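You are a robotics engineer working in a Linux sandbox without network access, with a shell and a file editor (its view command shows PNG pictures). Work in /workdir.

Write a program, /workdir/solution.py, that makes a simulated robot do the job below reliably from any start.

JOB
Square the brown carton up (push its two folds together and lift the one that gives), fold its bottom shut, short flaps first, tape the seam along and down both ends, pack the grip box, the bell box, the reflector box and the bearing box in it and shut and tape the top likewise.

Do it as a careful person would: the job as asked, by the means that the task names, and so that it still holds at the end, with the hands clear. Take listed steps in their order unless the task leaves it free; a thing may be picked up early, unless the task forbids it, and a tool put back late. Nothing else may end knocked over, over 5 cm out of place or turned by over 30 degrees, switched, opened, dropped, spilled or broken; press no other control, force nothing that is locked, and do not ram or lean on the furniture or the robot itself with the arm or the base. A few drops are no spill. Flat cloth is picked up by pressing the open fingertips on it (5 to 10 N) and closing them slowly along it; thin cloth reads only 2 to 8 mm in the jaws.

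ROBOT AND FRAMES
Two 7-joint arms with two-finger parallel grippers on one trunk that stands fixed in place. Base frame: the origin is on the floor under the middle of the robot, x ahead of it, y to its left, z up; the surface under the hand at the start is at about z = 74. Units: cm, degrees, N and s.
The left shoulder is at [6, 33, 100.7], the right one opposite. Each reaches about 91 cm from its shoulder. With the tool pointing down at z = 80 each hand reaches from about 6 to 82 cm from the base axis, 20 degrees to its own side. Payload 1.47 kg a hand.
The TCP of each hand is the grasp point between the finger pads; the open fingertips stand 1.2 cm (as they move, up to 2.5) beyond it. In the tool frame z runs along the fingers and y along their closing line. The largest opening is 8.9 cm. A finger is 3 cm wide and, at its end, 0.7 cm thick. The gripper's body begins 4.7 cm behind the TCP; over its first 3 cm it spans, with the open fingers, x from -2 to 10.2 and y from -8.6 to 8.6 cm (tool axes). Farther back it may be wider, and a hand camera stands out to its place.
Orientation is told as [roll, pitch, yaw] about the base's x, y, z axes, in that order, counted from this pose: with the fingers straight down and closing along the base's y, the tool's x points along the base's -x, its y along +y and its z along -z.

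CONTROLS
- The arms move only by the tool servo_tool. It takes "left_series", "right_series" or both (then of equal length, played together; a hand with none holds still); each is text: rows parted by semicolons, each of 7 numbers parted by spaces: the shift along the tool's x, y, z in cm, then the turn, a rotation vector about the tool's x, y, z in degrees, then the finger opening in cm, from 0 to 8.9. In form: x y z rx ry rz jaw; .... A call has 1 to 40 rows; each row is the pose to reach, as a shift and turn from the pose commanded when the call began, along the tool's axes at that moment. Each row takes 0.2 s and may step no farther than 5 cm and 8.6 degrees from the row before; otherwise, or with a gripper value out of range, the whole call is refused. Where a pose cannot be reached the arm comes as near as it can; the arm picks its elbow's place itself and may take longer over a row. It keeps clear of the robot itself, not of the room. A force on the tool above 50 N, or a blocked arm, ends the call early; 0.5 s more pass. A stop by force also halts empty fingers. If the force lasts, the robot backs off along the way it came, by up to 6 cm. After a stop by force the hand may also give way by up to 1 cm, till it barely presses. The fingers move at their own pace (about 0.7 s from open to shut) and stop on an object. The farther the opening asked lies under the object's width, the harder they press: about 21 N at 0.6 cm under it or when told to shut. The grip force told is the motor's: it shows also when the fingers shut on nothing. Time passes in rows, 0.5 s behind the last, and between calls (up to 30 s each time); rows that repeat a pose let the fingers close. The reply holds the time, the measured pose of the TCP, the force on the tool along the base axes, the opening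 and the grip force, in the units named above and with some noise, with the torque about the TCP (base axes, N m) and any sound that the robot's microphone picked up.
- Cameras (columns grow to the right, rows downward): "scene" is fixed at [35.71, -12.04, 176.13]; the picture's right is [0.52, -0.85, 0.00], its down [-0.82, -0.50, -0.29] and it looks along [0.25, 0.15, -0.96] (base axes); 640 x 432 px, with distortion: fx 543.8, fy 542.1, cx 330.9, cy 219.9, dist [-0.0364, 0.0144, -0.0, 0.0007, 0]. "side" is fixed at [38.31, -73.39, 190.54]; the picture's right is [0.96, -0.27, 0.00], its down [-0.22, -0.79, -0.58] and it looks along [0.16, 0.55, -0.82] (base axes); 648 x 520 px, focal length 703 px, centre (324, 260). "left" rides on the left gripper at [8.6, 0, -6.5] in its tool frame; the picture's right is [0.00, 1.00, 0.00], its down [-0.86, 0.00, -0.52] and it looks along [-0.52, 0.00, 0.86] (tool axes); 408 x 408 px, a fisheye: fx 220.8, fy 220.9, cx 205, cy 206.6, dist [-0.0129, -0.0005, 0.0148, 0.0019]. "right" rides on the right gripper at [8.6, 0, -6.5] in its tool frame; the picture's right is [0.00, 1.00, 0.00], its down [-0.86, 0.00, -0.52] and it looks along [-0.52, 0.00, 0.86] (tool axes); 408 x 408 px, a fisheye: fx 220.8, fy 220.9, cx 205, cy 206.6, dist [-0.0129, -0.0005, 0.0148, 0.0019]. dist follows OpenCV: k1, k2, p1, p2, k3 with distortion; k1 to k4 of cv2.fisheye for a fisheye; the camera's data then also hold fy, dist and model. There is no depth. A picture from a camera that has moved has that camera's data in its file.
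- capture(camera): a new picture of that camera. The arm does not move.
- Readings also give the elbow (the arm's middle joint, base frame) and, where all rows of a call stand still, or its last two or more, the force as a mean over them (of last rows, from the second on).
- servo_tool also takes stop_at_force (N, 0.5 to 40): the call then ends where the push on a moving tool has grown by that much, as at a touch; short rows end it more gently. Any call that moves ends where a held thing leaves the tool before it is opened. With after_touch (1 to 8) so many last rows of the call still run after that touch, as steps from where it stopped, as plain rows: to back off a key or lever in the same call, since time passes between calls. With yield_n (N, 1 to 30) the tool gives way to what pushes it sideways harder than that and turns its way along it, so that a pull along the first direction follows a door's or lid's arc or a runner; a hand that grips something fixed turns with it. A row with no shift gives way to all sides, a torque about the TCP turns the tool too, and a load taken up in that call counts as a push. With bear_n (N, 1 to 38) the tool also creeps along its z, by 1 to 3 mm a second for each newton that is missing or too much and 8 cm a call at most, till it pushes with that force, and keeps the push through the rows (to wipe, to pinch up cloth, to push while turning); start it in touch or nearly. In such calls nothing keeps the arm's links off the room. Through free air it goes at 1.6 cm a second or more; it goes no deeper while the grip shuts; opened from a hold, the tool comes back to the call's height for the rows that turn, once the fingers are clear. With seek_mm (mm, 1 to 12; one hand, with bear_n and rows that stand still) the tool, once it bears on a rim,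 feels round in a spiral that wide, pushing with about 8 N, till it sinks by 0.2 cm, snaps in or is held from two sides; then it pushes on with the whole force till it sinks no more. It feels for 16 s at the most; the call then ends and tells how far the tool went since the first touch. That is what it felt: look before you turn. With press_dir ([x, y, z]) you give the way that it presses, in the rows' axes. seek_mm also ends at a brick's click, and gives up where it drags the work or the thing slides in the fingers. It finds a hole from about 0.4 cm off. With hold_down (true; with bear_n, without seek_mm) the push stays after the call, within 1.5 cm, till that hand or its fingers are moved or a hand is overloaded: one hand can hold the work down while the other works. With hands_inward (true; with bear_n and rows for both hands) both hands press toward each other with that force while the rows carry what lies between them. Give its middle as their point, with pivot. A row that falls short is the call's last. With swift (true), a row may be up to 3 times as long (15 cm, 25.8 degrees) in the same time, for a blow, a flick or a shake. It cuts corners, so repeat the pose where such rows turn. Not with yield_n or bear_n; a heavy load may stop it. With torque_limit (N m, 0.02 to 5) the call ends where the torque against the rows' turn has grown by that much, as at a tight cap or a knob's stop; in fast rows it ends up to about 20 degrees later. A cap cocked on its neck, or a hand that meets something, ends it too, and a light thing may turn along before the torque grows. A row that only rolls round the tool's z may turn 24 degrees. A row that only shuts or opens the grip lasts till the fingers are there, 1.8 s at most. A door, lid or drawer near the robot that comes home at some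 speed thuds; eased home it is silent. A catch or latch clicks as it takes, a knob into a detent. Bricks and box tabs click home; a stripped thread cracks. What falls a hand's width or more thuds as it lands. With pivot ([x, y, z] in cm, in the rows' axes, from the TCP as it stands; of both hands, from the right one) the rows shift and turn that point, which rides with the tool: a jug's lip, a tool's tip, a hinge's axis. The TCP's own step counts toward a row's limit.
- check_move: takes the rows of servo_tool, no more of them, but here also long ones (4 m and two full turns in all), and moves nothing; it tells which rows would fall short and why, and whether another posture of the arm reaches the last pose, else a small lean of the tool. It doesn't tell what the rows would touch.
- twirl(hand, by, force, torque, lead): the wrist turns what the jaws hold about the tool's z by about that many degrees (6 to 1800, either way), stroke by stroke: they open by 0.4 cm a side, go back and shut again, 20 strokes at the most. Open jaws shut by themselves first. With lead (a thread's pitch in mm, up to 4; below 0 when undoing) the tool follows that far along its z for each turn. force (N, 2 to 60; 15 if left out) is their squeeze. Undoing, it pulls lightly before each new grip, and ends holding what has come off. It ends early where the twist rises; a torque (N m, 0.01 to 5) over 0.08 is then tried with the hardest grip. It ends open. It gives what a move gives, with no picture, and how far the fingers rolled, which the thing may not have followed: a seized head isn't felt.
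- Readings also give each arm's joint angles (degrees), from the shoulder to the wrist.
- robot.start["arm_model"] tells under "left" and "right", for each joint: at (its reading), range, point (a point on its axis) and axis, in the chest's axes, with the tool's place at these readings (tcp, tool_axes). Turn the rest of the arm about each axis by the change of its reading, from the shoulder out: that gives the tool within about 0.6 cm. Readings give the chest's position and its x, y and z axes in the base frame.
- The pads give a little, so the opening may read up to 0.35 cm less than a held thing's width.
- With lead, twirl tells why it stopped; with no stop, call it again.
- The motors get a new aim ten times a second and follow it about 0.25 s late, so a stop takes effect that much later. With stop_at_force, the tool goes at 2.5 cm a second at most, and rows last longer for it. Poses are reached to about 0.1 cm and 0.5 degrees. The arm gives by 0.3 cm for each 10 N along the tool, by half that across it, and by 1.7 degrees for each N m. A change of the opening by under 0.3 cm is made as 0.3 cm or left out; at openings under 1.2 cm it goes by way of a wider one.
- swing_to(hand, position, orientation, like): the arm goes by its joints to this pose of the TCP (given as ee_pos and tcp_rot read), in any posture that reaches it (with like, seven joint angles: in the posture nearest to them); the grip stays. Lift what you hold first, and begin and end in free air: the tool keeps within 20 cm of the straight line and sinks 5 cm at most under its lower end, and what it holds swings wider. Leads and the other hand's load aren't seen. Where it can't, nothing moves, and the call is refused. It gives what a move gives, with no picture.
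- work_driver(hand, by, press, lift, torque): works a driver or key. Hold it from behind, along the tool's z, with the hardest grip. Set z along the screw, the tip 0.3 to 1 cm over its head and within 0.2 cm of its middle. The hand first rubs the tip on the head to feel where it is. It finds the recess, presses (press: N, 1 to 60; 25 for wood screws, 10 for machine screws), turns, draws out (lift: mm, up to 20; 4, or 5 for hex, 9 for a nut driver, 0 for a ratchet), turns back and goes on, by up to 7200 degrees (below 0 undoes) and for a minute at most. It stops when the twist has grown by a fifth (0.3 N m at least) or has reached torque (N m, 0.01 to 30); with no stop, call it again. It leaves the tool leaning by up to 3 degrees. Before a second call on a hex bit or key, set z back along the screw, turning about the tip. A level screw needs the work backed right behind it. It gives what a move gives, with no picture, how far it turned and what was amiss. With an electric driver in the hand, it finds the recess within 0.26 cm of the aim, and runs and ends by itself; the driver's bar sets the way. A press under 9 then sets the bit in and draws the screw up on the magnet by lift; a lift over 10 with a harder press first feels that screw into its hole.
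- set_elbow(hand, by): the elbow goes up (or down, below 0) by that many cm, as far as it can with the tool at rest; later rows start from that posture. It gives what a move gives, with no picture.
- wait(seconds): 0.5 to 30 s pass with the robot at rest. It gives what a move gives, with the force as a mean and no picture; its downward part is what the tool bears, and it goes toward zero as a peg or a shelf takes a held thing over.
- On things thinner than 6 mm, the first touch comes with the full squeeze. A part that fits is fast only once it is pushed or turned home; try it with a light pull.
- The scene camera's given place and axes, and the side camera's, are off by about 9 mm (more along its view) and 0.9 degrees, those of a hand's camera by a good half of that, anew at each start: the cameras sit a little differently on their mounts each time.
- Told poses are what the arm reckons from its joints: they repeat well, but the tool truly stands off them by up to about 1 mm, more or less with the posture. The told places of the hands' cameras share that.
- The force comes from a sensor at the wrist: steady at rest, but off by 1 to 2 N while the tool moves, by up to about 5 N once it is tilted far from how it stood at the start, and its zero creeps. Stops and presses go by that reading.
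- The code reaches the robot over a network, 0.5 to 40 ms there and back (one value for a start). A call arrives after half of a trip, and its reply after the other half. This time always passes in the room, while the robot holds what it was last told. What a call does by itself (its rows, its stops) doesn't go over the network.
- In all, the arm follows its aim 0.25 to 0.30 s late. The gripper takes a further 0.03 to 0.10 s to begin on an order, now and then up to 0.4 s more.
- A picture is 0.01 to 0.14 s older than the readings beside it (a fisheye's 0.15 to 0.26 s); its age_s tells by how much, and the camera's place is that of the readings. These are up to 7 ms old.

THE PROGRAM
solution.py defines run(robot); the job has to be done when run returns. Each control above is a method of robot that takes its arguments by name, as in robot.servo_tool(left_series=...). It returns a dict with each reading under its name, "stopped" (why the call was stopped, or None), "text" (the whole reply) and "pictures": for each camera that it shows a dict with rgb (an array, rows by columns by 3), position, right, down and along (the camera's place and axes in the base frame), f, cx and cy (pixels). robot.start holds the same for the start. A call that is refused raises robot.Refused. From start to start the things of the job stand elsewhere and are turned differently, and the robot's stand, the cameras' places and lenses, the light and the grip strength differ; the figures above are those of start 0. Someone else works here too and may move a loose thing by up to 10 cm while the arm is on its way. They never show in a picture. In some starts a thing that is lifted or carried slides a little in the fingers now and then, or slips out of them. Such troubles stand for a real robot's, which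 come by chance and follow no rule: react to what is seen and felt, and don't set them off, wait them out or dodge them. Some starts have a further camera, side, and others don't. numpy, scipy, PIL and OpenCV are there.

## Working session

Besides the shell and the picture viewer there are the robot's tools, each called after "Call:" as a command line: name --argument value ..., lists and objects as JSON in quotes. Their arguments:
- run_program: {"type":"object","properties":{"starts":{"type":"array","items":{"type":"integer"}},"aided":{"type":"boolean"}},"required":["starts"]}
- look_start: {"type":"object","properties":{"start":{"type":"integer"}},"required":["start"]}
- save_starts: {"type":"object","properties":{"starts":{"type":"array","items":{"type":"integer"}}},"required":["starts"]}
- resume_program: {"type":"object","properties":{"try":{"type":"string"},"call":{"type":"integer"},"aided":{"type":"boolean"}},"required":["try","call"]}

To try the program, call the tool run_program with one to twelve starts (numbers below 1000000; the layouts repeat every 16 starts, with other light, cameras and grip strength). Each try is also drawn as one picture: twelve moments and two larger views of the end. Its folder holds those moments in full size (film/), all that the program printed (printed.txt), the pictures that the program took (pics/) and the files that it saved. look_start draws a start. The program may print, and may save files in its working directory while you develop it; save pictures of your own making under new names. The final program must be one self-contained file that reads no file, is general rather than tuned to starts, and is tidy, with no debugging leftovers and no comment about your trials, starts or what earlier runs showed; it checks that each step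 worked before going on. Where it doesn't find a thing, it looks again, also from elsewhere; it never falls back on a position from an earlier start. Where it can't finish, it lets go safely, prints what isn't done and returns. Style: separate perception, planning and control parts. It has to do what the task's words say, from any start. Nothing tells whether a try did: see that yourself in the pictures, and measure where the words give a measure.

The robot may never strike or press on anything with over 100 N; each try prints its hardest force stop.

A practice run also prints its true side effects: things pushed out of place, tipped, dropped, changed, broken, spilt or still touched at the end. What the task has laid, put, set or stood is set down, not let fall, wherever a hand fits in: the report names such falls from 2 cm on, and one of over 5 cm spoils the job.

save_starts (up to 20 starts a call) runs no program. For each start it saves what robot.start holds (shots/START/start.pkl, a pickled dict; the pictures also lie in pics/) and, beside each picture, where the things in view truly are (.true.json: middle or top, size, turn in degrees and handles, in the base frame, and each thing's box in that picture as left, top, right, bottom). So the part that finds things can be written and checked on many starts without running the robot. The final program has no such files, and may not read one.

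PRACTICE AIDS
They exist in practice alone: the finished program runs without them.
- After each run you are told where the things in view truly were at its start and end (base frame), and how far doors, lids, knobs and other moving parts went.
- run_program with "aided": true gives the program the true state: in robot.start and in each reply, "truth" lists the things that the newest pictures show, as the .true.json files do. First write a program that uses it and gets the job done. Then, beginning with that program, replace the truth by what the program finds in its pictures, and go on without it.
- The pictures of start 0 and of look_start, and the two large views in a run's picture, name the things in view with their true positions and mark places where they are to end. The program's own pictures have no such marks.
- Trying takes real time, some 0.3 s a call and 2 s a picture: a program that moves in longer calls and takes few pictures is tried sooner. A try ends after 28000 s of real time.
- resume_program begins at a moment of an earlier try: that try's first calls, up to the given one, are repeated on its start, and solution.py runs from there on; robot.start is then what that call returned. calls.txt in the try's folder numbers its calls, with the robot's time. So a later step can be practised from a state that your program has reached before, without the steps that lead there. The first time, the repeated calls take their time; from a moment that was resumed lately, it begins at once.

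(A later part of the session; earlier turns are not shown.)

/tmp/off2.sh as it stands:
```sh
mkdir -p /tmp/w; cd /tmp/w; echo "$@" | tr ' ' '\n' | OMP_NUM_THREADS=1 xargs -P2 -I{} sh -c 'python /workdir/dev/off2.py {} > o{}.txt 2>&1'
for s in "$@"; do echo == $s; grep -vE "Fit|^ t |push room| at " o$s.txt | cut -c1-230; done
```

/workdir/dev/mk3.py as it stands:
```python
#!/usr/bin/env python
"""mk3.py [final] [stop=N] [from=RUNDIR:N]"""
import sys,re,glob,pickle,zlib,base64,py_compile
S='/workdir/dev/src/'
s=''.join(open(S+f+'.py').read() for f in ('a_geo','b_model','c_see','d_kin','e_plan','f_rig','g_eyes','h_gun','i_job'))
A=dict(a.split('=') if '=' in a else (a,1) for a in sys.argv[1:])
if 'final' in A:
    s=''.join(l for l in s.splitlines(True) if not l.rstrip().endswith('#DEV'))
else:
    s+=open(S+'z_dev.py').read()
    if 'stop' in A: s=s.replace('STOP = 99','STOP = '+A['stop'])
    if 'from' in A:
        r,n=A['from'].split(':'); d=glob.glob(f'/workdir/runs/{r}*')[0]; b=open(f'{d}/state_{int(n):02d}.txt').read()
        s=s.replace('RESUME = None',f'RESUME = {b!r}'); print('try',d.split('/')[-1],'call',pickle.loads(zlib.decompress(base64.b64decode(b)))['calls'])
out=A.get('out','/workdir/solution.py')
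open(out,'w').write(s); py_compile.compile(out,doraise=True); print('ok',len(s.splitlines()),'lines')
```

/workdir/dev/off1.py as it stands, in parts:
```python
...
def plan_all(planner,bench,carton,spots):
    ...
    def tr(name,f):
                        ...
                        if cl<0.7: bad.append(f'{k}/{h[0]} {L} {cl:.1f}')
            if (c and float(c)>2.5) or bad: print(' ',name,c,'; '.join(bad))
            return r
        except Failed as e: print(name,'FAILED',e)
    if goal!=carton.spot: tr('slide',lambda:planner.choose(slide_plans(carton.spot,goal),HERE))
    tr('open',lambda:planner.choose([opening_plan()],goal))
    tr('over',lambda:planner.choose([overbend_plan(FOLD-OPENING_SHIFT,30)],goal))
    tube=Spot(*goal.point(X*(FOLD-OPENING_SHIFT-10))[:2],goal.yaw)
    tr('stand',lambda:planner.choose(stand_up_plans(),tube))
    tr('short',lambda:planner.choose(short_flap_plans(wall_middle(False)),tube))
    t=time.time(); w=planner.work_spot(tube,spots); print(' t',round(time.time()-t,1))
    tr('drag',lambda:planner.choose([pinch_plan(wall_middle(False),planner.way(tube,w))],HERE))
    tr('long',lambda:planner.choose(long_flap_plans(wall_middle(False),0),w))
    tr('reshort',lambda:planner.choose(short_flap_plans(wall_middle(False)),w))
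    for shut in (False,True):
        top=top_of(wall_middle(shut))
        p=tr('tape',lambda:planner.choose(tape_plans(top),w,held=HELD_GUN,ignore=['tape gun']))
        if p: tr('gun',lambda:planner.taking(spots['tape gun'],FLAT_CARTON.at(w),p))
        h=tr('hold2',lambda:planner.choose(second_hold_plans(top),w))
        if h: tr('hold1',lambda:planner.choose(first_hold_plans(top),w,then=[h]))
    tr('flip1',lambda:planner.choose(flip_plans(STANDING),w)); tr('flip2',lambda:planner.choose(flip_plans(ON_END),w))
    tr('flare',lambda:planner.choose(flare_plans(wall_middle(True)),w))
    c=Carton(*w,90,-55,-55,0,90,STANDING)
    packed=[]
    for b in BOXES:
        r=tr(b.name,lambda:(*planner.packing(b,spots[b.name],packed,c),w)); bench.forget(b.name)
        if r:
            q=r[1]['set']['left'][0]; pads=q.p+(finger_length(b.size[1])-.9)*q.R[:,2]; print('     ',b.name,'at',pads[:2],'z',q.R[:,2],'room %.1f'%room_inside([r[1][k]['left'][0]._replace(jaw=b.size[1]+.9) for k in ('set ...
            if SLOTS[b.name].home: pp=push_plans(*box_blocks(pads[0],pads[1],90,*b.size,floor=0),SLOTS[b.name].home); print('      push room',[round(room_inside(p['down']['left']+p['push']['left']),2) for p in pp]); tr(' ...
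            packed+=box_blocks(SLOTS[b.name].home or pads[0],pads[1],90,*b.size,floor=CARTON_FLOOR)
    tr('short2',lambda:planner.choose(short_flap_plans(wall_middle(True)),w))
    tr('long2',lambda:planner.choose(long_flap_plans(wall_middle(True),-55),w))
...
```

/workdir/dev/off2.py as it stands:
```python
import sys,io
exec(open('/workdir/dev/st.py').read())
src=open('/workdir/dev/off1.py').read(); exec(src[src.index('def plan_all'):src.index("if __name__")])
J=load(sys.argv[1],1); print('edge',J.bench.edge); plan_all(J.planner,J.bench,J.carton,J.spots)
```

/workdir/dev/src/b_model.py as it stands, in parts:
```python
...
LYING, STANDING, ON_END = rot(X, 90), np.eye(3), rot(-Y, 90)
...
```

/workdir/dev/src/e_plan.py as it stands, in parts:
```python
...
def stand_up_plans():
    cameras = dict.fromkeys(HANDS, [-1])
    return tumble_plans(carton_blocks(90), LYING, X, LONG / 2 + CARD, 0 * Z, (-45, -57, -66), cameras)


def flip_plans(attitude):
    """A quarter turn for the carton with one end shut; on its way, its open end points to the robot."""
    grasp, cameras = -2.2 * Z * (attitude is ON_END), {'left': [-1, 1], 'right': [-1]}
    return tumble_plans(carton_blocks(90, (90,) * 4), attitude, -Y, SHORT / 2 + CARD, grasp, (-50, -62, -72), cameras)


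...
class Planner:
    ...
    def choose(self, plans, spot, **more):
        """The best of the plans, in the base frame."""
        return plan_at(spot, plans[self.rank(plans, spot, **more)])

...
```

```bash
cd /workdir/dev/src; cat c_see.py; cat z_dev.py
```

```text
# ======================================================================================
# Perception: pictures and the fit of a shape's outline to them
# ======================================================================================

class Picture:
    """One picture of a hand's fisheye camera, its colours scaled so that the table is a neutral 1.

    mount is that camera's error of place and axes, shared by all its pictures.
    """

    def __init__(self, data, mount):
        self.mount = mount
        self.told_place = vec(*data['position'])
        self.told_axes = np.column_stack([data['right'], data['down'], data['along']])
        self.focal = vec(data['f'], data.get('fy', data['f']))
        self.centre = vec(data['cx'], data['cy'])
        self.warp = np.r_[np.asarray(data.get('dist', (0, 0, 0, 0)))[3::-1], 1]
        rgb = cv2.GaussianBlur(np.asarray(data['rgb'], np.float32), (0, 0), 0.7)
        self.size = vec(*rgb.shape[1::-1])
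        rows, columns = np.mgrid[0:rgb.shape[0]:4, 0:rgb.shape[1]:4]
        pixels = rgb[rows, columns][self.clear(np.stack([columns, rows], -1))]
        grey = vec(1, 1, 1)
        for spread in (0.3, 0.15):
            share = pixels / grey
            dull = (np.ptp(share, axis=1) < spread * share.max(1)) & (pixels.max(1) > 40) & (pixels.max(1) < 200)
            if dull.sum() > 50:
                grey = np.median(pixels[dull], 0)
        self.rgb = rgb / grey.astype(np.float32)
        self.hsv = cv2.cvtColor(self.rgb, cv2.COLOR_RGB2HSV)

    def frame(self):
        return self.told_place + self.told_axes @ self.mount[:3], turned(self.told_axes, self.mount[3:])

    def project(self, points):
        place, axes = self.frame()
        local = (points - place) @ axes
        side = np.linalg.norm(local[..., :2], axis=-1, keepdims=True) + 1e-9
        angle = np.minimum(np.arctan2(side, local[..., 2:]), 1.5)
        return self.centre + self.focal * local[..., :2] / side * angle * np.polyval(self.warp, angle ** 2)

    def rays(self, pixels):
        """The directions in which these pixels look."""
        flat = (pixels - self.centre) / self.focal
        radius = np.linalg.norm(flat, axis=1, keepdims=True) + 1e-9
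        angles = np.linspace(0, 1.5, 60)
        angle = np.interp(radius, angles * np.polyval(self.warp, angles ** 2), angles)
        return np.hstack([flat / radius * np.sin(angle), np.cos(angle)]) @ self.frame()[1].T

    def clear(self, pixels):
        """Which pixels lie in the picture and are not hidden by the hand itself."""
        across, down = np.moveaxis((pixels - self.centre) / self.focal, -1, 0)
        inside = np.all((pixels > 2) & (pixels < self.size - 3), -1) & (np.hypot(across, down) < 1.0)
        return inside & ((down < 0.08) | ((np.abs(across) < 0.22) & (down < 0.5)))

    def mask(self, tint):
        hue, saturation, value = np.moveaxis(self.hsv, -1, 0)
        return ((np.abs(wrap(hue - tint.hue)) < tint.spread) & (saturation > tint.saturation[0])
                & (saturation <= tint.saturation[1]) & (value > 0.25)).astype(np.float32)

    def strength(self, tint):
        """How much of the tint's hue each pixel holds; greys give 0."""
        hue, saturation, value = np.moveaxis(self.hsv, -1, 0)
        return saturation * value * np.exp(-(wrap(hue - tint.hue) / (2 * tint.spread + 2)) ** 2)


def sample(image, pixels):
    """The image's values at these pixels, interpolated."""
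    flat = np.float32(pixels).reshape(-1, 1, 2)
    parts = [cv2.remap(image, flat[i:i + 30000], None, cv2.INTER_LINEAR) for i in range(0, len(flat), 30000)]
    return np.concatenate(parts or [np.zeros(0)]).reshape(pixels.shape[:-1] + image.shape[2:])


def edge_marks(blocks, spacing):
    """Points along the blocks' edges, each as its block, its place in that block and the edge's direction."""
    marks = []
    for i, (_, _, half) in enumerate(blocks):
        for axis in np.flatnonzero(half > 0.5):
            count = math.ceil(2 * half[axis] / spacing)
            for signs in ((1, 1), (1, -1), (-1, 1), (-1, -1)):
                marks += [(i, half * np.insert(vec(*signs), axis, k), np.eye(3)[axis])
                          for k in (np.arange(count) + 0.5) / count * 2 - 1]
    return [np.array(part) for part in zip(*marks)]


def block_points(blocks, index, local):
    centres, axes, _ = map(np.array, zip(*blocks))
    return centres[index] + np.einsum('nij,nj->ni', axes[index], local)


def blocked(blocks, eye, points):
    """Which lines of sight through these points meet a block."""
    centres, axes, halves = map(np.array, zip(*blocks))
    start = np.einsum('mji,mj->mi', axes, eye - centres)
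    way = np.einsum('mji,nj->nmi', axes, points - eye) + 1e-12
    ends = (-halves - start) / way, (halves - start) / way
    return (np.minimum(*ends).max(2) < np.maximum(*ends).min(2)).any(1)


def outline(picture, blocks, marks):
    """The marks on the blocks' outline in a picture: their numbers, pixels and outward normals."""
    index, local, direction = marks
    points = block_points(blocks, index, local)
    along = block_points(blocks, index, local + direction) - points
    eye = picture.frame()[0]
    out = np.cross(along, points - eye)
    out /= np.linalg.norm(out, axis=1, keepdims=True) + 1e-9
    out[blocked(blocks, eye, points + 0.03 * out)] *= -1
    pixels = picture.project(points)
    keep = np.flatnonzero(picture.clear(pixels))
    for offset, solid in ((0.03, False), (0.4, False), (0.9, False), (-0.5, True)):
        keep = keep[blocked(blocks, eye, points[keep] + offset * out[keep]) == solid]
    tangents = picture.project(points[keep] + 0.1 * along[keep]) - pixels[keep]
    normals = tangents[:, ::-1] * [1, -1] / (np.linalg.norm(tangents, axis=1, keepdims=True) + 1e-9)
    outward = picture.project(points[keep] + 0.1 * out[keep]) - pixels[keep]
    return keep, pixels[keep], normals * np.sign((normals * outward).sum(1, keepdims=True))


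def colour_edges(picture, tint, pixels, normals, reach):
    """Where, along each normal, the tint gives way to something else; nan where it doesn't."""
    offsets = np.arange(-reach - 3, reach + 3.1, 0.5)
    line = pixels[:, None] + offsets[:, None] * normals[:, None]
    strength, tinted = sample(picture.strength(tint), line), sample(picture.mask(tint), line)
    drop = np.maximum(strength[:, 4:-8] - strength[:, 8:-4], 0)
    real = (np.maximum(tinted[:, :-12], tinted[:, 3:-9]) > 0.5) & (strength[:, 12:] < 0.5 * strength[:, 1:-11])
    offsets = offsets[6:-6]
    score = drop * real * picture.clear(line[:, 12:]) * np.exp(-(offsets / reach) ** 2)
    weight = drop ** 2 * (np.abs(offsets - offsets[score.argmax(1)][:, None]) < 2.1)
    return np.where(score.max(1) > 0.025, weight @ offsets / (weight.sum(1) + 1e-12), np.nan)


class Fit(namedtuple('Fit', 'values share count')):
    """The values fitted, the share of the outline that then lies on an edge, and how many marks that is."""

    @property
    def spot(self):
        return Spot(*self.values[:3])

    def is_sure(self, share):
        return self.share > share and self.count > 15


def fit_outline(pictures, shape, tint, start, doubt, mounts=(), spacing=1.0):
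    """Fits shape(*values) to the tint's edges in the pictures; doubt says how sure each start value is.

    The cameras' mounts that are named are corrected along with it.
    """
    size = len(start)
    prior = np.r_[start, 0.0, np.zeros(6 * len(mounts))]
    doubt = np.r_[doubt, 0.4, np.tile([0.6] * 3 + [0.6] * 3, len(mounts))]
    values = np.concatenate([prior[:size + 1], *mounts])
    marks = edge_marks(shape(*start), spacing)

    def misses(values, seen):
        for i, mount in enumerate(mounts):
            mount[:] = values[size + 1 + 6 * i:][:6]
        points = block_points(shape(*values[:size]), *marks[:2])
        return np.concatenate([((picture.project(points[keep]) - edges) * normals).sum(1) + values[size]
                               for picture, keep, edges, normals in seen])

    for reach in (14, 10, 7, 5, 4, 3, 3):
        blocks, seen, total = shape(*values[:size]), [], 0
        for picture in pictures:
            keep, pixels, normals = outline(picture, blocks, marks)
            offsets = colour_edges(picture, tint, pixels, normals, reach)
            found = np.isfinite(offsets)
            seen.append((picture, keep[found], (pixels + offsets[:, None] * normals)[found], normals[found]))
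            total += len(keep)
        slope = np.column_stack([misses(values + 0.01 * step, seen) for step in np.eye(len(values))])
        miss = misses(values, seen)
        slope = (slope - miss[:, None]) / 0.01
        change = np.zeros(len(values))
        for _ in range(4):
            weight = 0.5 / (1 + ((miss + slope @ change) / (reach / 4)) ** 2)
            change = np.linalg.solve(slope.T * weight @ slope + np.diag(doubt ** -2),
                                     (prior - values) / doubt ** 2 - slope.T * weight @ miss)
        values = values + change
        miss = misses(values, seen)
    count = int((np.abs(miss) < 1.3).sum())
    return Fit(values[:size], count / max(total, 1), count)


def likely_places(pictures, blocks, tint, around, reach, yaws):
    """The best few x, y, yaw near around for blocks given at the origin, by where the tint is seen."""
    cell = 0.5 if reach < 15 else 1.0
    index, local, _ = edge_marks(blocks, 3.0)
    points = block_points(blocks, index, local * 0.85)
    points = points[np.random.default_rng(0).permutation(len(points))[:150]]
    low, high = points.min(0) - 3, points.max(0) + 3
    rim = [vec(x, y, high[2] - 3) for x in np.linspace(low[0], high[0], 5) for y in np.linspace(low[1], high[1], 5)
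           if x in (low[0], high[0]) or y in (low[1], high[1])]
    weights = np.r_[np.full(len(points), 1 / len(points)), np.full(len(rim), -0.5 / len(rim))]
    points = np.vstack([points, rim])
    points[:, 2] = points[:, 2].round()
    half, margin = round(reach / cell), math.ceil(np.hypot(*points.T[:2]).max() / cell) + 1
    line = np.arange(-half - margin, half + margin + 1) * cell
    ground = np.stack(np.meshgrid(around[0] + line, around[1] + line, [0.0], indexing='ij'), -1)[:, :, 0]
    masks, layers = [picture.mask(tint) for picture in pictures], {}
    for z in set(points[:, 2].astype(int)):
        votes = []
        for picture, mask in zip(pictures, masks):
            pixels = picture.project(ground + z * Z)
            votes.append(np.where(picture.clear(pixels), sample(mask, pixels), 2))
        layers[z] = np.where(np.min(votes, 0) > 1, 0.2, np.min(votes, 0))
    scores = np.zeros((len(yaws), 2 * half + 1, 2 * half + 1))
    for score, yaw in zip(scores, yaws):
        for (x, y, z), weight in zip(points @ rot(Z, yaw).T, weights):
            i, j = margin + round(x / cell), margin + round(y / cell)
            score += weight * layers[round(z)][i:i + 2 * half + 1, j:j + 2 * half + 1]
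    places, apart = [], round(3 / cell)
    while len(places) < 4 and scores.max() > 0.25:
        k, i, j = np.unravel_index(scores.argmax(), scores.shape)
        places.append((around[0] + (i - half) * cell, around[1] + (j - half) * cell, yaws[k]))
        scores[:, max(i - apart, 0):i + apart + 1, max(j - apart, 0):j + apart + 1] = 0
    return places


def best_fit(fits):
    return max(fits, key=lambda fit: fit.count * fit.share ** 2)


def find_shape(pictures, shape, tint, near, reach, turn, extra=(), doubt=(), spacing=1.0):
    """The best fit of shape(x, y, yaw, *extra) within a reach and a turn of the spot near."""
    def fit_from(place):
        return fit_outline(pictures, shape, tint, [*place, *extra], [3, 3, 15, *doubt], spacing=spacing)

    fits = [fit_from(near)]
    if not fits[0].is_sure(0.8):
        yaws = near.yaw + np.arange(-turn, turn + 1, 6)
        for place in likely_places(pictures, shape(0, 0, 0, *extra), tint, near, reach, yaws):
            fits.append(fit_from(place))
            if fits[-1].is_sure(0.8):
                break
    return best_fit(fits)


def fit_carton(pictures, guess, reach=12, turn=36):
    flaps = 12 if guess.attitude is STANDING else 0.01
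    return find_shape(pictures, guess.shape, CARTON_TINT, guess.spot, reach, turn, guess[3:6], (12, flaps, flaps))


def fit_gun(pictures, near, reach=12, turn=48):
    return find_shape(pictures, gun_blocks, GUN_TINT, near, reach, turn, spacing=0.5)


def fit_box(pictures, box, near, floor=TRAY_FLOOR, reach=12):
    """Fits a box on whichever face it lies; the values end with its length, width and height."""
    def shape(*values):
        return box_blocks(*values, floor=floor)

    fits = []
    for size in box.attitudes():
        fit = find_shape(pictures, shape, box.tint, near, reach, 90, size, [0.001] * 3, 0.5)
        fits.append(fit._replace(values=np.r_[fit.values[:3], size]))
        if fit.is_sure(0.7):
            break
    return best_fit(fits)


def seam_cover(pictures, carton):
    """The share of the seam along which both flaps show the tape's fuller colour."""
    local = np.array([[(x, y, top_of(carton.middle)) for y in (-4.6, -1.0, 1.0, 4.6)] for x in np.linspace(-9, 9, 19)])
    covered = np.zeros(len(local), bool)
    for picture in pictures:
        pixels = picture.project(carton.spot.point(local))
        saturation = sample(picture.hsv[..., 1], pixels)
        covered |= picture.clear(pixels).all(1) & (saturation[:, 1:3].min(1) > saturation[:, ::3].min(1) + 0.12)
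    return covered.mean()


def hub_fit(picture, origin, axes):
    """How a held gun lies off the place where it is thought to be, by the outline of its red hub.

    Gives the shift of its origin and its pitch between the jaws, both in its own axes.
    """
    mask = cv2.morphologyEx(picture.mask(GLARING_GUN_TINT).astype(np.uint8), cv2.MORPH_OPEN, np.ones((5, 5)))
    contours = cv2.findContours(mask, cv2.RETR_EXTERNAL, cv2.CHAIN_APPROX_NONE)[0]
    blob = max(contours, key=cv2.contourArea, default=None)
    if blob is None or cv2.contourArea(blob) < 6000:
        raise Failed('the tape gun is not seen in the hand')
    pixels = blob[:, 0].astype(float)
    pixels = pixels[(pixels[:, 1] > 2) & (np.linalg.norm((pixels - picture.centre) / picture.focal, axis=1) < 1.02)]
    eye, rays = (picture.frame()[0] - origin) @ axes, picture.rays(pixels) @ axes

    def misses(values):
        R = rot(Y, values[3])
        start, ways = (eye - values[:3]) @ R - HUB, rays @ R
        return np.linalg.norm(start - ways * (start[2] / ways[:, 2:]), axis=1) - HUB_RADIUS

    fit = least_squares(misses, np.zeros(4), loss='soft_l1', f_scale=0.03, x_scale=[1, 1, 1, 8])
    fit = least_squares(misses, fit.x, loss='cauchy', f_scale=0.03, x_scale=[1, 1, 1, 8])
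    if np.median(np.abs(fit.fun)) > 0.08:
        raise Failed('the tape gun is not seen clearly in the hand')
    return fit.x


# ======================================================================================
# Perception: what stands on the table
# ======================================================================================

class Bench:
    """A map of the table: its front edge, and for each kind of obstacle its height and the distance to it."""

    CELL, CORNER, SIZE = 0.5, vec(20, -90), (190, 310)

    def __init__(self, pictures, carton):
        """The flat carton, which lies at this spot in the pictures, is left out."""
        self.ground = np.dstack([np.moveaxis(np.indices(self.SIZE), 0, -1) * self.CELL + self.CORNER,
                                 np.full(self.SIZE, TABLE)])
        rgb, nearest = np.ones(self.SIZE + (3,), np.float32), np.full(self.SIZE, np.inf)
        for picture in pictures:
            pixels = picture.project(self.ground)
            distance = np.linalg.norm(self.ground - picture.frame()[0], axis=-1)
            better = picture.clear(pixels) & (distance < nearest)
            rgb[better], nearest[better] = sample(picture.rgb, pixels)[better], distance[better]
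        _, saturation, value = np.moveaxis(cv2.cvtColor(rgb, cv2.COLOR_RGB2HSV), -1, 0)
        bare = np.isfinite(nearest) & (saturation < 0.2) & (value > 0.65) & (value < 1.5)
        rows = cv2.erode(bare.astype(np.uint8), np.ones((5, 1))).argmax(0) - 2
        self.edge = self.CORNER[0] + self.CELL * np.median(rows[np.abs(self.ground[0, :, 1] - carton.y) < 35])
        local = (self.ground - carton.centre) @ rot(Z, carton.yaw)
        rest = (np.isfinite(nearest) & (self.ground[..., 0] > self.edge + 1.5)
                & np.any(np.abs(local[..., :2]) > [FOLD + 1.5, LONG_HINGE + FLAP + 1.5], -1))
        self.layers = {}
        self.value = np.minimum(value, 1.1)
        self._lay('board', 30, self._hulls(rest & (value > 1.5) & (saturation < 0.25)
                                           & (self.ground[..., 0] > self.edge + 28)), 1)
        self.coloured = rest & (saturation > 0.3) & (value >= 0.55)
        self.rgb = rgb  #DEV

    def _hulls(self, mask):
        filled = np.zeros(self.SIZE, np.uint8)
        for blob in cv2.findContours(mask.astype(np.uint8), cv2.RETR_EXTERNAL, cv2.CHAIN_APPROX_SIMPLE)[0]:
            if cv2.boundingRect(blob)[2] * self.CELL > 16:
                cv2.fillConvexPoly(filled, cv2.convexHull(blob), 1)
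        return filled

    def _lay(self, name, height, mask, least):
        mask = cv2.morphologyEx(mask.astype(np.uint8), cv2.MORPH_OPEN, np.ones((least, least)))
        outside, inside = (cv2.distanceTransform(part, cv2.DIST_L2, cv2.DIST_MASK_PRECISE) for part in (1 - mask, mask))
        self.layers[name] = height, np.clip((outside - inside + mask) * self.CELL, -3, 99)

    def note(self, name, height, mask):
        """Enters a known thing, which then no longer counts among the unknown coloured ones."""
        self._lay(name, height, mask, 1)
        self.coloured &= self.layers[name][1] > 3.5
        self._lay('other things', 7, self.coloured, 5)

    def _under(self, spot, size):
        return np.all(np.abs((self.ground - spot.centre) @ rot(Z, spot.yaw))[..., :2] < size[:2] / 2, -1)

    def note_box(self, box, spot):
        self.note(box.name, box.size[2] + 0.4, self._under(spot, box.size))

    def note_gun(self, spot):
        discs = [np.linalg.norm(self.ground - spot.point(vec(x, y, TABLE)), axis=-1) < r for x, y, r in GUN_DISCS]
        self.note('tape gun', GUN_HEIGHT, np.any(discs, 0))

    def note_tray(self, near):
        """Finds the dark tray by its rim, within a few cm of a place, and enters it."""
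        grid = np.meshgrid(*[np.arange(-8, 8.1, 0.5)] * 2, np.arange(0, 180, 3))
        spots = np.stack(grid, -1).reshape(-1, 3) + level(near)
        inner, outer = (self.value[self._cells(rectangle(*TRAY + margin), spots)].mean(1) for margin in (-1.2, 2.4))
        spot = Spot(*spots[np.argmax(outer - inner)])
        self._lay('tray', 1.4, self._under(spot, TRAY), 1)
        self._lay('tray rim', 1.4, self._under(spot, TRAY) & ~self._under(spot, TRAY - 1.6), 1)

    def _cells(self, points, spots):
        """The cells under the points of each spot's frame."""
        places = (spots[:, :2] - self.CORNER) @ [[1], [1j]] + np.exp(1j * np.radians(spots[:, 2:])) * (points[:, :2] @ [1, 1j])
        return tuple(np.clip(part / self.CELL + 0.5, 0, size - 1).astype(int)
                     for part, size in zip((places.real, places.imag), self.SIZE))

    def forget(self, name):
        self.layers.pop(name, None)

    def clearance(self, points, spots, ignore=()):
        """For each spot, how near the points of its frame come to an obstacle; 5 cm at the most."""
        least = np.full(len(spots), 5.0)
        for name, (height, distance) in self.layers.items():
            near = points[points[:, 2] < TABLE + height + 5]
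            if len(near) and name not in ignore:
                beside, above = distance[self._cells(near, spots)], near[:, 2] - TABLE - height
                apart = np.hypot(np.maximum(beside, 0), np.maximum(above, 0)) + np.minimum(np.maximum(beside, above), 0)
                least = np.minimum(least, apart.min(1))
        return least


import pickle, zlib, base64, time, os, traceback
np.set_printoptions(precision=2, suppress=True, linewidth=170)
RESUME = None
STOP = 99
ENDS = 1
class Dev:
    def begin(s, robot):
        s.robot, s.calls, s.T, s.n, s.ns, s.ncart = robot, 0, {}, 0, 0, 0
        s.blob = pickle.loads(zlib.decompress(base64.b64decode(RESUME))) if RESUME else None
        if s.blob:
            s.calls = s.blob['calls']
            for k, v in s.blob['start'].items():
                if k not in robot.start: robot.start[k] = v
        s.start = {k: robot.start[k] for k in ('arm_model', 'chest position', 'chest axes')}
        s.take(robot.start)
        for name in ('servo_tool', 'swing_to', 'capture', 'wait', 'check_move'):
            def wrapped(f=getattr(robot, name), **k):
                s.calls += 1
                r = f(**k); s.take(r); return r
            setattr(robot, name, wrapped)
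    def take(s, r):
        for t in r.get('truth') or []: s.T[t['name']] = t
        s.clock = r.get('clock', getattr(s, 'clock', 0))
    def true(s, name):
        t = s.T.get(name) or s.T.get('red ' + name)
        return '' if not t else f"TRUE {t.get('handles', [t.get('centre')])[0]} {t.get('yaw')} tilt {t.get('tilt')}"
    def shot(s, hand, data, eyes):
        s.last = {**data, 'rgb': np.asarray(data['rgb'])}
        s.ns += 1
        ok, png = cv2.imencode('.png', s.last['rgb'][..., ::-1])
        pickle.dump((s.calls, hand, {**s.last, 'rgb': png}, eyes.mounts[hand].copy(), eyes.arms.pose(hand)[:], list(s.T.values())), open('shots.pkl', 'ab'))
    def carton(s, guess, fit, pictures):
        c = guess if fit is None else Carton(*fit.values, *guess[6:])
        ims = []
        for P in pictures:
            im = np.clip(P.rgb * 120, 0, 255).astype(np.uint8)[..., ::-1].copy(); blocks = c.blocks()
            keep, px, n = outline(P, blocks, edge_marks(blocks, 0.7)); off = colour_edges(P, CARTON_TINT, px, n, 4)
            for p, o in zip(px, off): cv2.circle(im, tuple(np.round(p).astype(int).tolist()), 1, (0, 255, 0) if abs(o) < 1.3 else (255, 0, 255), -1)
            ims.append(im[:320])
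        cv2.imwrite(f'fit_{s.calls:04d}.jpg', np.hstack(ims))
        i = s.T.get('brown carton inside')
        if i: print('     TRUE', i.get('top') or i.get('centre'), i.get('yaw'), ' '.join(f"{''.join(w[0] for w in k.split()[2:])}={t['now']:.0f}" for k, t in sorted(s.T.items()) if k.startswith('brown') and 'now' in t))
    def gun(s, arms):
        t = s.T.get('red tape gun')
        if not t: return ''
        h = arms.pose('right'); A = h.R @ GRASP.R.T; o = h.p - A @ GRASP.p
        a, b = (vec(*t['handles'][0]) - o) @ A, (vec(*t['centre']) - o) @ A
        return f'TRUE handle {a} centre {b} pitch {-math.degrees(math.atan2(b[2] - a[2], b[0] - a[0])):.1f}'
    def roller(s, gun, spot):
        h = gun.arms.pose('right'); A = h.R @ GRASP.R.T; o = h.p - A @ GRASP.p
        return 'at ' + str((o + A @ (gun.slip[:3] + rot(Y, gun.slip[3]) @ ROLLER) - spot.centre) @ rot(Z, spot.yaw))
    def failed(s, job):
        import sys
        print('     in', ' > '.join(f'{f.name}:{f.lineno}' for f in traceback.extract_tb(sys.exc_info()[2])[1:]), 'call', s.calls)
        s.robot.capture(camera='scene')
    def local(s, name):
        t, i = s.T.get(name), s.T.get('brown carton inside')
        if not (t and i): return ''
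        return f"TRUE {(vec(*t['centre']) - vec(*(i.get('top') or i.get('centre')))) @ rot(Z, wrap(i['yaw'], 180) + 180)} tilt {t.get('tilt')}"
    def ends(s, job):
        if not ENDS or getattr(s, 'ends_at', None) == job.carton[:3]: return
        s.ends_at = job.carton[:3]; c = job.carton; top = top_of(c.middle)
        R = leaning(X, 12, -X)
        job.eyes.look(left=c.spot.pose(Pose(vec(-18, -2, top + 15) - R @ CAMERA_IN_TOOL, R, 8.8)))
        job.eyes.look(left=c.spot.pose(view_pose(vec(22, -10, top + 14), vec(8, 0, top - 2), Z)))
    def skip(s, job, n, name):
        if s.blob and n < s.blob['n']: return True
        if s.blob and n == s.blob['n']:
            b = s.blob; tup = lambda c: c and Carton(*c[:8], {0: STANDING, 1: LYING, 2: ON_END}[c[8]])
            job.carton, job.guesses = tup(b['carton']), tuple(map(tup, b['guesses']))
            job.spots = {k: Spot(*v) for k, v in b['spots'].items()}; job.ends_taped = b.get('ends', job.ends_taped); job.handled = [x for x in BOXES if x.name in b.get('handled', ())]; job.inside = {k: Block(*v) for k, v in b.get('inside', {}).items()}
            job.work_spot = b['work'] and Spot(*b['work'])
            for h in HANDS: job.eyes.mounts[h][:] = b['mounts'][h]; job.arms.aim[h] = Pose(*b['aim'][h])
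            job.bench = Bench.__new__(Bench); B = job.bench
            B.ground = np.dstack([np.moveaxis(np.indices(B.SIZE), 0, -1) * B.CELL + B.CORNER, np.full(B.SIZE, TABLE)])
            B.edge, B.coloured, B.layers = b['edge'], b['coloured'], {}
            for k, (h, m) in b['layers'].items(): B._lay(k, h, m, 1)
            job.planner = Planner(job.arms.models, B)
        if n >= STOP: return True
        print(f'=== {n} {name}: call {s.calls} clock {s.clock} cpu {time.process_time():.0f}')
        if job.bench:
            tup = lambda c: c and (*c[:8], 0 if c.attitude is STANDING else 1 if c.attitude is LYING else 2)
            B = job.bench
            b = dict(n=n, calls=s.calls, start=s.start, carton=tup(job.carton), guesses=[tup(g) for g in job.guesses],
                     spots={k: v[:] for k, v in job.spots.items()}, ends=job.ends_taped, handled=[x.name for x in job.handled], inside={k: v[:] for k, v in job.inside.items()}, work=job.work_spot and job.work_spot[:],
                     mounts=job.eyes.mounts, aim={h: a[:] for h, a in job.arms.aim.items()}, edge=B.edge, coloured=B.coloured,
                     layers={k: (h, d <= 0) for k, (h, d) in B.layers.items()})
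            open(f'state_{n:02d}.txt', 'wb').write(base64.b64encode(zlib.compress(pickle.dumps(b))))
            if n == 1 and hasattr(B, 'rgb'):
                im = np.clip(B.rgb * 120, 0, 255).astype(np.uint8)[..., ::-1].copy()
                for k, (h, d) in B.layers.items():
                    cs = cv2.findContours((d <= 0).astype(np.uint8), cv2.RETR_EXTERNAL, cv2.CHAIN_APPROX_NONE)[0]
                    cv2.drawContours(im, cs, -1, {'board': (255, 0, 0), 'other things': (255, 0, 255), 'tray': (0, 255, 255)}.get(k, (0, 255, 0)), 1)
                im[int((B.edge - B.CORNER[0]) / B.CELL)] = (0, 0, 255)
                cv2.imwrite('bench.png', im[::-1, ::-1])
        return False
DEV = Dev()
import builtins
def print(*a, **k):
    if not hasattr(DEV, 'robot'): return builtins.print(*a, **k)
    with open('log.txt', 'a') as f: builtins.print(*a, **k, file=f)
    if str(a[0]).startswith(('Trying', 'Stopped', 'The ')): builtins.print(str(a[0])[:160])
```

```bash
cd /workdir/dev; python - <<'E'
s=open('/workdir/dev/off1.py').read()
s=s.replace("tr('stand',lambda:planner.choose(stand_up_plans(),tube))","[tr('stand',lambda:planner.choose(o,tube)) for o in stand_up_plans()]")
s=s.replace("tr('flip1',lambda:planner.choose(flip_plans(STANDING),w)); tr('flip2',lambda:planner.choose(flip_plans(ON_END),w))","[tr('flip%d'%i,lambda:planner.choose(o,w)) for i,o in enumerate(flip_plans(STANDING)+flip_plans(ON_END))]")
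s=s.replace("'rise','in')","'rise','inside')")
open('/workdir/dev/off1.py','w').write(s)
E
cd /workdir; python dev/mk3.py; time sh /tmp/off2.sh 038_start23 038_start28 038_start21 038_start22
```

```text
ok 2269 lines
== 038_start23
edge 50.0
opening spot [[66.8, -28.1, 55.8], [57.0, -26.1, 96.7]] [[132158.9, 132160.0, 132179.0, 0.0, 132158.8, 0.2, 1.1, 0.3, 0.0], [2.4, 1.3, 0.5, 5.3, 2.0, 5.8, 2.3, 2.4, 1.7]]
  slide 9.7 over/l spare -0.1; near/l spare -0.2; press/l spare -0.3; slide/l spare -0.3
  stand 2.7 
  stand 5.5 loose/r spare 0.5; away/r spare -1.7
  short 2.6 away/l spare -0.8
work spot [ 60.2 -19.9 181.7] [[0.3, 0.2, 0.7, 0.2, 0.1, 0.2, 0.0, 0.0, 0.0, 0.0, 1.1, 1.7, 0.4, 11.1, 4.9, 11.2, 3.3, 1.7, 0.8, 4.4, 0.0]]
  tape 1.7 away/r spare 0.3
  grip box 11.7 
  push 2.9 
  bell box 5.8 
  reflector box 18.6 
  bearing box 3.6 
== 038_start28
edge 44.5
opening spot [[57.2, -21.5, 82.9], [54.8, -20.5, 74.2]] [[12.1, 20.5, 0.5, 20.0, 1.2, 0.1, 0.0, 0.0, 0.0], [1.4, 1.2, 0.8, 0.9, 0.7, 4.7, 0.0, 0.0, 0.4]]
  short 0.7 away/l spare 0.4
work spot [ 57.2 -17.1 189.7] [[0.0, 0.2, 0.3, 0.2, 0.0, 0.1, 0.0, 0.0, 0.0, 0.0, 0.6, 0.9, 0.0, 4.6, 4.2, 4.4, 1.0, 0.2, 0.1, 1.0, 0.0]]
  grip box 4.6 
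  bell box 4.5 
  reflector box 4.6 
== 038_start21
edge 39.5
opening spot [[64.0, -13.2, 96.7], [51.0, -9.2, 82.5]] [[93.9, 41.6, 0.5, 875.2, 0.4, 0.0, 4.8, 1.2, 0.0], [0.4, 0.0, 0.4, 0.9, 0.0, 0.2, 0.1, 0.1, 1.6]]
work spot [ 54.   -5.5 199.7] [[0.1, 0.6, 0.4, 1.4, 0.0, 0.1, 0.0, 0.0, 0.0, 0.0, 0.8, 1.1, 0.1, 1.8, 1.1, 6.2, 1.8, 0.0, 0.0, 0.4, 0.0]]
  reflector box 6.3 
== 038_start22
edge 45.0
opening spot [[61.4, -26.4, 93.7], [54.2, -26.4, 95.0]] [[0.7, 24.2, 1.9, 30.0, 46.4, 0.0, 0.0, 0.0, 0.0], [0.5, 0.4, 0.7, 2.0, 0.6, 0.5, 0.0, 0.0, 0.7]]
  stand 3.0 
  short 1.0 away/l spare 0.7
work spot [ 57.2 -20.2 187.7] [[0.1, 0.2, 1.0, 0.2, 0.0, 0.3, 0.0, 0.0, 0.0, 0.0, 0.7, 0.9, 3.1, 7.2, 3.6, 4.0, 1.5, 0.5, 0.3, 1.3, 0.0]]
  gun 3.4 
  gun 3.1 
  grip box 7.2 
  bell box 3.8 
  reflector box 4.1 
real	0m31.029s
user	0m57.368s
sys	0m2.125s
```

Call:
run_program --starts '[39,44,37,27,29,30,31,32,33,34]' --aided true

```text
start 39: the program ran to its end; ended at 740 s after 324 calls; force stops 0; side effects: none; picture: runs/044_start39/film.png
truly, at the start (base frame, cm): grip box middle [72.8, 12.0, 75.9], turned -77.0 degrees; brown carton inside top [67.2, -20.0, 81.3], turned -124.0 degrees; bell box middle [60.2, 9.1, 76.4], turned -77.0 degrees; reflector box middle [62.3, 0.0, 75.7], turned -77.0 degrees; bearing box middle [74.5, 2.9, 75.9], turned -77.0 degrees; brown carton back bottom flap middle [55.8, -29.2, 75.1], turned to 0.0 degrees (shut 90.0, open 0.0); brown carton right bottom flap middle [54.5, -32.0, 74.4], turned to -0.0 degrees (shut 90.0, open 0.0); brown carton front bottom flap middle [63.7, -17.7, 74.2], turned to 0.0 degrees (shut 90.0, open 0.0); brown carton left bottom flap middle [65.7, -15.4, 74.8], turned to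 0.0 degrees (shut 90.0, open 0.0); brown carton back wall middle [62.8, -34.0, 75.1], turned to 178.0 degrees (shut 90.0, open 0.0); brown carton right wall middle [61.1, -36.5, 74.4], turned to 2.0 degrees (shut 90.0, open 0.0); black spares tray middle [68.5, 6.4, 74.7], turned -77.0 degrees; brown carton left wall middle [72.3, -19.9, 74.8], turned to 2.0 degrees (shut 90.0, open 0.0)
truly, at the end (base frame, cm): brown carton middle [60.6, -27.0, 84.3], turned 92.0 degrees; grip box middle [72.8, 12.0, 75.9], turned -77.0 degrees; brown carton inside top [64.5, -19.7, 84.6], turned 92.0 degrees; bell box middle [60.2, 9.1, 76.4], turned -77.0 degrees; reflector box middle [62.3, 0.0, 75.7], turned -77.0 degrees; bearing box middle [74.5, 2.9, 75.9], turned -77.0 degrees; brown carton left top flap middle [52.4, -20.5, 94.5], turned to 0.0 degrees (shut 90.0, open 0.0); brown carton left wall middle [60.4, -20.2, 94.5], turned to 87.8 degrees (shut 90.0, open 0.0); brown carton front top flap middle [52.2, -27.3, 84.3], turned to 0.8 degrees (shut 90.0, open 0.0); brown carton back top flap middle [51.7, -13.0, 84.4], turned to 0.5 degrees (shut 90.0, open 0.0); brown carton left bottom flap middle [64.8, -20.1, 91.0], turned to 90.0 degrees (shut 90.0, open 0.0); brown carton back wall middle [60.1, -12.7, 84.4], turned to 92.2 degrees (shut 90.0, open 0.0); brown carton front bottom flap middle [65.3, -23.3, 84.5], turned to 90.3 degrees (shut 90.0, open 0.0); brown carton back bottom flap middle [65.0, -16.1, 84.2], turned to 90.3 degrees (shut 90.0, open 0.0); brown carton right top flap middle [52.3, -19.8, 74.2], turned to 0.4 degrees (shut 90.0, open 0.0); brown carton right bottom flap middle [64.7, -19.3, 77.7], turned to 90.0 degrees (shut 90.0, open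 0.0)
truly, parts that move: brown carton back bottom flap turns from 90 (shut) to 0 (open) degrees: 0 at the start, 0 to 90.3 on the way, 90.3 at the end; brown carton right bottom flap turns from 90 (shut) to 0 (open) degrees: -0 at the start, -0 to 148 on the way, 90 at the end; brown carton front bottom flap turns from 90 (shut) to 0 (open) degrees: 0 at the start, 0 to 90.3 on the way, 90.3 at the end; brown carton left bottom flap turns from 90 (shut) to 0 (open) degrees: 0 at the start, 0 to 146 on the way, 90 at the end; brown carton back wall turns from 90 (shut) to 0 (open) degrees: 178 at the start, 45 to 178 on the way, 92.2 at the end; brown carton right wall turns from 90 (shut) to 0 (open) degrees: 2 at the start, 2 to 135 on the way, 87.8 at the end; brown carton left wall turns from 90 (shut) to 0 (open) degrees: 2 at the start, 2 to 135 on the way, 87.8 at the end; brown carton right top flap turns from 90 (shut) to 0 (open) degrees: -0 at the start, -0 to 0.4 on the way, 0.4 at the end
Stopped: the carton is not found. Not done: turn the carton over, spread the top flaps, pack the grip box, pack the bell box, pack the reflector box, pack the b

start 44: the program ran to its end; ended at 1574 s after 709 calls; force stops 0; side effects: none; picture: runs/044_start44/film.png
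truly, at the start (base frame, cm): brown carton middle [58.2, -14.6, 74.2], turned -97.0 degrees; grip box middle [63.1, 6.9, 75.9], turned 90.0 degrees; brown carton inside top [54.0, -14.1, 81.3], turned -97.0 degrees; bell box middle [76.1, 6.9, 76.4], turned 90.0 degrees; reflector box middle [76.0, 16.2, 75.7], turned 90.0 degrees; bearing box middle [63.5, 16.2, 75.9], turned 90.0 degrees; brown carton back wall middle [56.5, -28.5, 75.1], turned to 178.0 degrees (shut 90.0, open 0.0); brown carton back top flap middle [64.8, -29.5, 75.1], turned to 0.0 degrees (shut 90.0, open 0.0); brown carton front top flap middle [66.5, -15.6, 74.2], turned to 0.0 degrees (shut 90.0, open 0.0); brown carton left top flap middle [66.5, -12.5, 74.8], turned to 0.0 degrees (shut 90.0, open 0.0); brown carton left wall middle [58.5, -11.6, 74.8], turned to 2.0 degrees (shut 90.0, open 0.0); brown carton back bottom flap middle [48.2, -27.5, 75.1], turned to 0.0 degrees (shut 90.0, open 0.0); brown carton front bottom flap middle [49.8, -13.6, 74.2], turned to 0.0 degrees (shut 90.0, open 0.0); brown carton left bottom flap middle [50.6, -10.6, 74.8], turned to 0.0 degrees (shut 90.0, open 0.0); red tape gun middle [66.1, -50.4, 76.9], turned -13.0 degrees; black spares tray middle [68.5, 11.4, 74.7], turned 90.0 degrees
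truly, at the end (base frame, cm): brown carton middle [59.4, -24.8, 79.0], turned -173.0 degrees; grip box middle [65.8, -17.5, 76.2], turned 8.0 degrees; brown carton inside top [58.6, -17.7, 74.8], turned -173.0 degrees; bell box middle [57.9, -14.6, 76.3], turned -83.0 degrees; reflector box middle [51.5, -22.1, 76.0], turned 8.0 degrees; bearing box middle [58.6, -20.7, 75.8], turned 97.0 degrees; brown carton right top flap middle [51.7, -18.4, 83.4], turned to 90.0 degrees (shut 90.0, open 0.0); brown carton front top flap middle [59.0, -21.3, 83.8], turned to 90.3 degrees (shut 90.0, open 0.0); brown carton back top flap middle [57.6, -14.1, 83.8], turned to 90.3 degrees (shut 90.0, open 0.0); brown carton right wall middle [48.2, -18.9, 79.0], turned to 87.8 degrees (shut 90.0, open 0.0); brown carton left top flap middle [64.9, -17.0, 83.4], turned to 90.0 degrees (shut 90.0, open 0.0); brown carton back wall middle [57.2, -10.6, 79.0], turned to 92.2 degrees (shut 90.0, open 0.0); brown carton front bottom flap middle [59.0, -21.3, 74.2], turned to 90.0 degrees (shut 90.0, open 0.0); brown carton left wall middle [68.4, -16.5, 79.0], turned to 87.8 degrees (shut 90.0, open 0.0); brown carton back bottom flap middle [57.6, -14.1, 74.2], turned to 90.0 degrees (shut 90.0, open 0.0); brown carton left bottom flap middle [64.9, -17.0, 74.5], turned to 89.7 degrees (shut 90.0, open 0.0)
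truly, parts that move: brown carton back wall turns from 90 (shut) to 0 (open) degrees: 178 at the start, 45 to 178 on the way, 92.2 at the end; brown carton back top flap turns from 90 (shut) to 0 (open) degrees: 0 at the start, -99 to 90.3 on the way, 90.3 at the end; brown carton front top flap turns from 90 (shut) to 0 (open) degrees: 0 at the start, -99.5 to 90.3 on the way, 90.3 at the end; brown carton left top flap turns from 90 (shut) to 0 (open) degrees: 0 at the start, 0 to 142.6 on the way, 90 at the end; brown carton left wall turns from 90 (shut) to 0 (open) degrees: 2 at the start, 2 to 135 on the way, 87.8 at the end; brown carton back bottom flap turns from 90 (shut) to 0 (open) degrees: 0 at the start, 0 to 90.4 on the way, 90 at the end; brown carton front bottom flap turns from 90 (shut) to 0 (open) degrees: 0 at the start, 0 to 90.4 on the way, 90 at the end; brown carton left bottom flap turns from 90 (shut) to 0 (open) degrees: 0 at the start, 0 to 151.8 on the way, 89.7 at the end
Trying to square the carton up: stopped in row 5 (left hand): the arm was blocked (hand on something outside); the commanded pose is now the measured one.
Trying to pack the bell box: a hand met something on its way in.
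The carton is packed and taped.

start 37: the program ran to its end; ended at 1426 s after 694 calls; force stops 1, the hardest at 52 N; side effects: none; picture: runs/044_start37/film.png
truly, at the start (base frame, cm): brown carton middle [63.3, -6.3, 74.2], turned -83.0 degrees; grip box middle [65.0, 25.3, 75.9], turned -108.0 degrees; brown carton inside top [59.1, -6.8, 81.3], turned -83.0 degrees; bell box middle [52.6, 29.4, 76.4], turned -108.0 degrees; reflector box middle [49.7, 20.6, 75.7], turned -108.0 degrees; bearing box middle [61.6, 16.6, 75.9], turned -108.0 degrees; brown carton left bottom flap middle [55.0, -4.2, 74.8], turned to 0.0 degrees (shut 90.0, open 0.0); brown carton front bottom flap middle [55.0, -7.3, 74.2], turned to 0.0 degrees (shut 90.0, open 0.0); black spares tray middle [58.3, 22.8, 74.7], turned -108.0 degrees; brown carton back bottom flap middle [56.6, -21.2, 75.1], turned to 0.0 degrees (shut 90.0, open 0.0); brown carton left wall middle [62.9, -3.3, 74.8], turned to 2.0 degrees (shut 90.0, open 0.0); brown carton back wall middle [64.9, -20.2, 75.1], turned to 178.0 degrees (shut 90.0, open 0.0)
truly, at the end (base frame, cm): brown carton middle [55.5, -18.0, 79.0], turned -175.0 degrees; grip box middle [62.5, -10.6, 76.2], turned -175.0 degrees; brown carton inside top [54.8, -10.8, 74.8], turned -175.0 degrees; bell box middle [54.4, -7.4, 76.5], turned -84.0 degrees; reflector box middle [48.0, -15.0, 76.0], turned -173.0 degrees; bearing box middle [55.0, -13.8, 75.8], turned -85.0 degrees; brown carton front top flap middle [55.3, -15.4, 86.3], turned to 45.2 degrees (shut 90.0, open 0.0); brown carton right top flap middle [48.4, -11.5, 83.5], turned to 88.3 degrees (shut 90.0, open 0.0); red tape gun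 middle [64.6, -29.7, 76.9], turned -23.0 degrees; brown carton back top flap middle [54.6, -6.1, 86.3], turned to 44.8 degrees (shut 90.0, open 0.0); brown carton right wall middle [44.8, -11.7, 79.0], turned to 90.9 degrees (shut 90.0, open 0.0); black spares tray middle [58.3, 22.8, 74.7], turned -108.0 degrees; brown carton left top flap middle [61.5, -10.1, 83.6], turned to 87.1 degrees (shut 90.0, open 0.0); brown carton front bottom flap middle [55.2, -14.4, 74.2], turned to 90.0 degrees (shut 90.0, open 0.0); brown carton back wall middle [54.4, -3.6, 79.0], turned to 89.1 degrees (shut 90.0, open 0.0)
truly, parts that move: brown carton left bottom flap turns from 90 (shut) to 0 (open) degrees: 0 at the start, 0 to 145.1 on the way, 89.7 at the end; brown carton front bottom flap turns from 90 (shut) to 0 (open) degrees: 0 at the start, 0 to 90.3 on the way, 90 at the end; brown carton back bottom flap turns from 90 (shut) to 0 (open) degrees: 0 at the start, 0 to 90.4 on the way, 90 at the end; brown carton left wall turns from 90 (shut) to 0 (open) degrees: 2 at the start, 2 to 135 on the way, 90.9 at the end; brown carton back wall turns from 90 (shut) to 0 (open) degrees: 178 at the start, 45 to 178 on the way, 89.1 at the end; brown carton left top flap turns from 90 (shut) to 0 (open) degrees: 0 at the start, 0 to 142.6 on the way, 87.1 at the end; brown carton front top flap turns from 90 (shut) to 0 (open) degrees: 0 at the start, -101.2 to 86.5 on the way, 45.2 at the end; brown carton back top flap turns from 90 (shut) to 0 (open) degrees: 0 at the start, -99.3 to 85.5 on the way, 44.8 at the end
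Trying to tape the bottom: stopped in row 17 (left hand): the force on the tool passed its limit at 52 N (the readings are from after the stop); the commanded p
Trying to tape the bottom: the hands do not feel what they should press on.
Trying to tape the bottom: the roller does not press on the carton.
Trying to tape the top: it is out of reach.
Trying to tape the top: it is out of reach.
Trying to tape the top: it is out of reach.
Trying to tape the top: it is out of reach.
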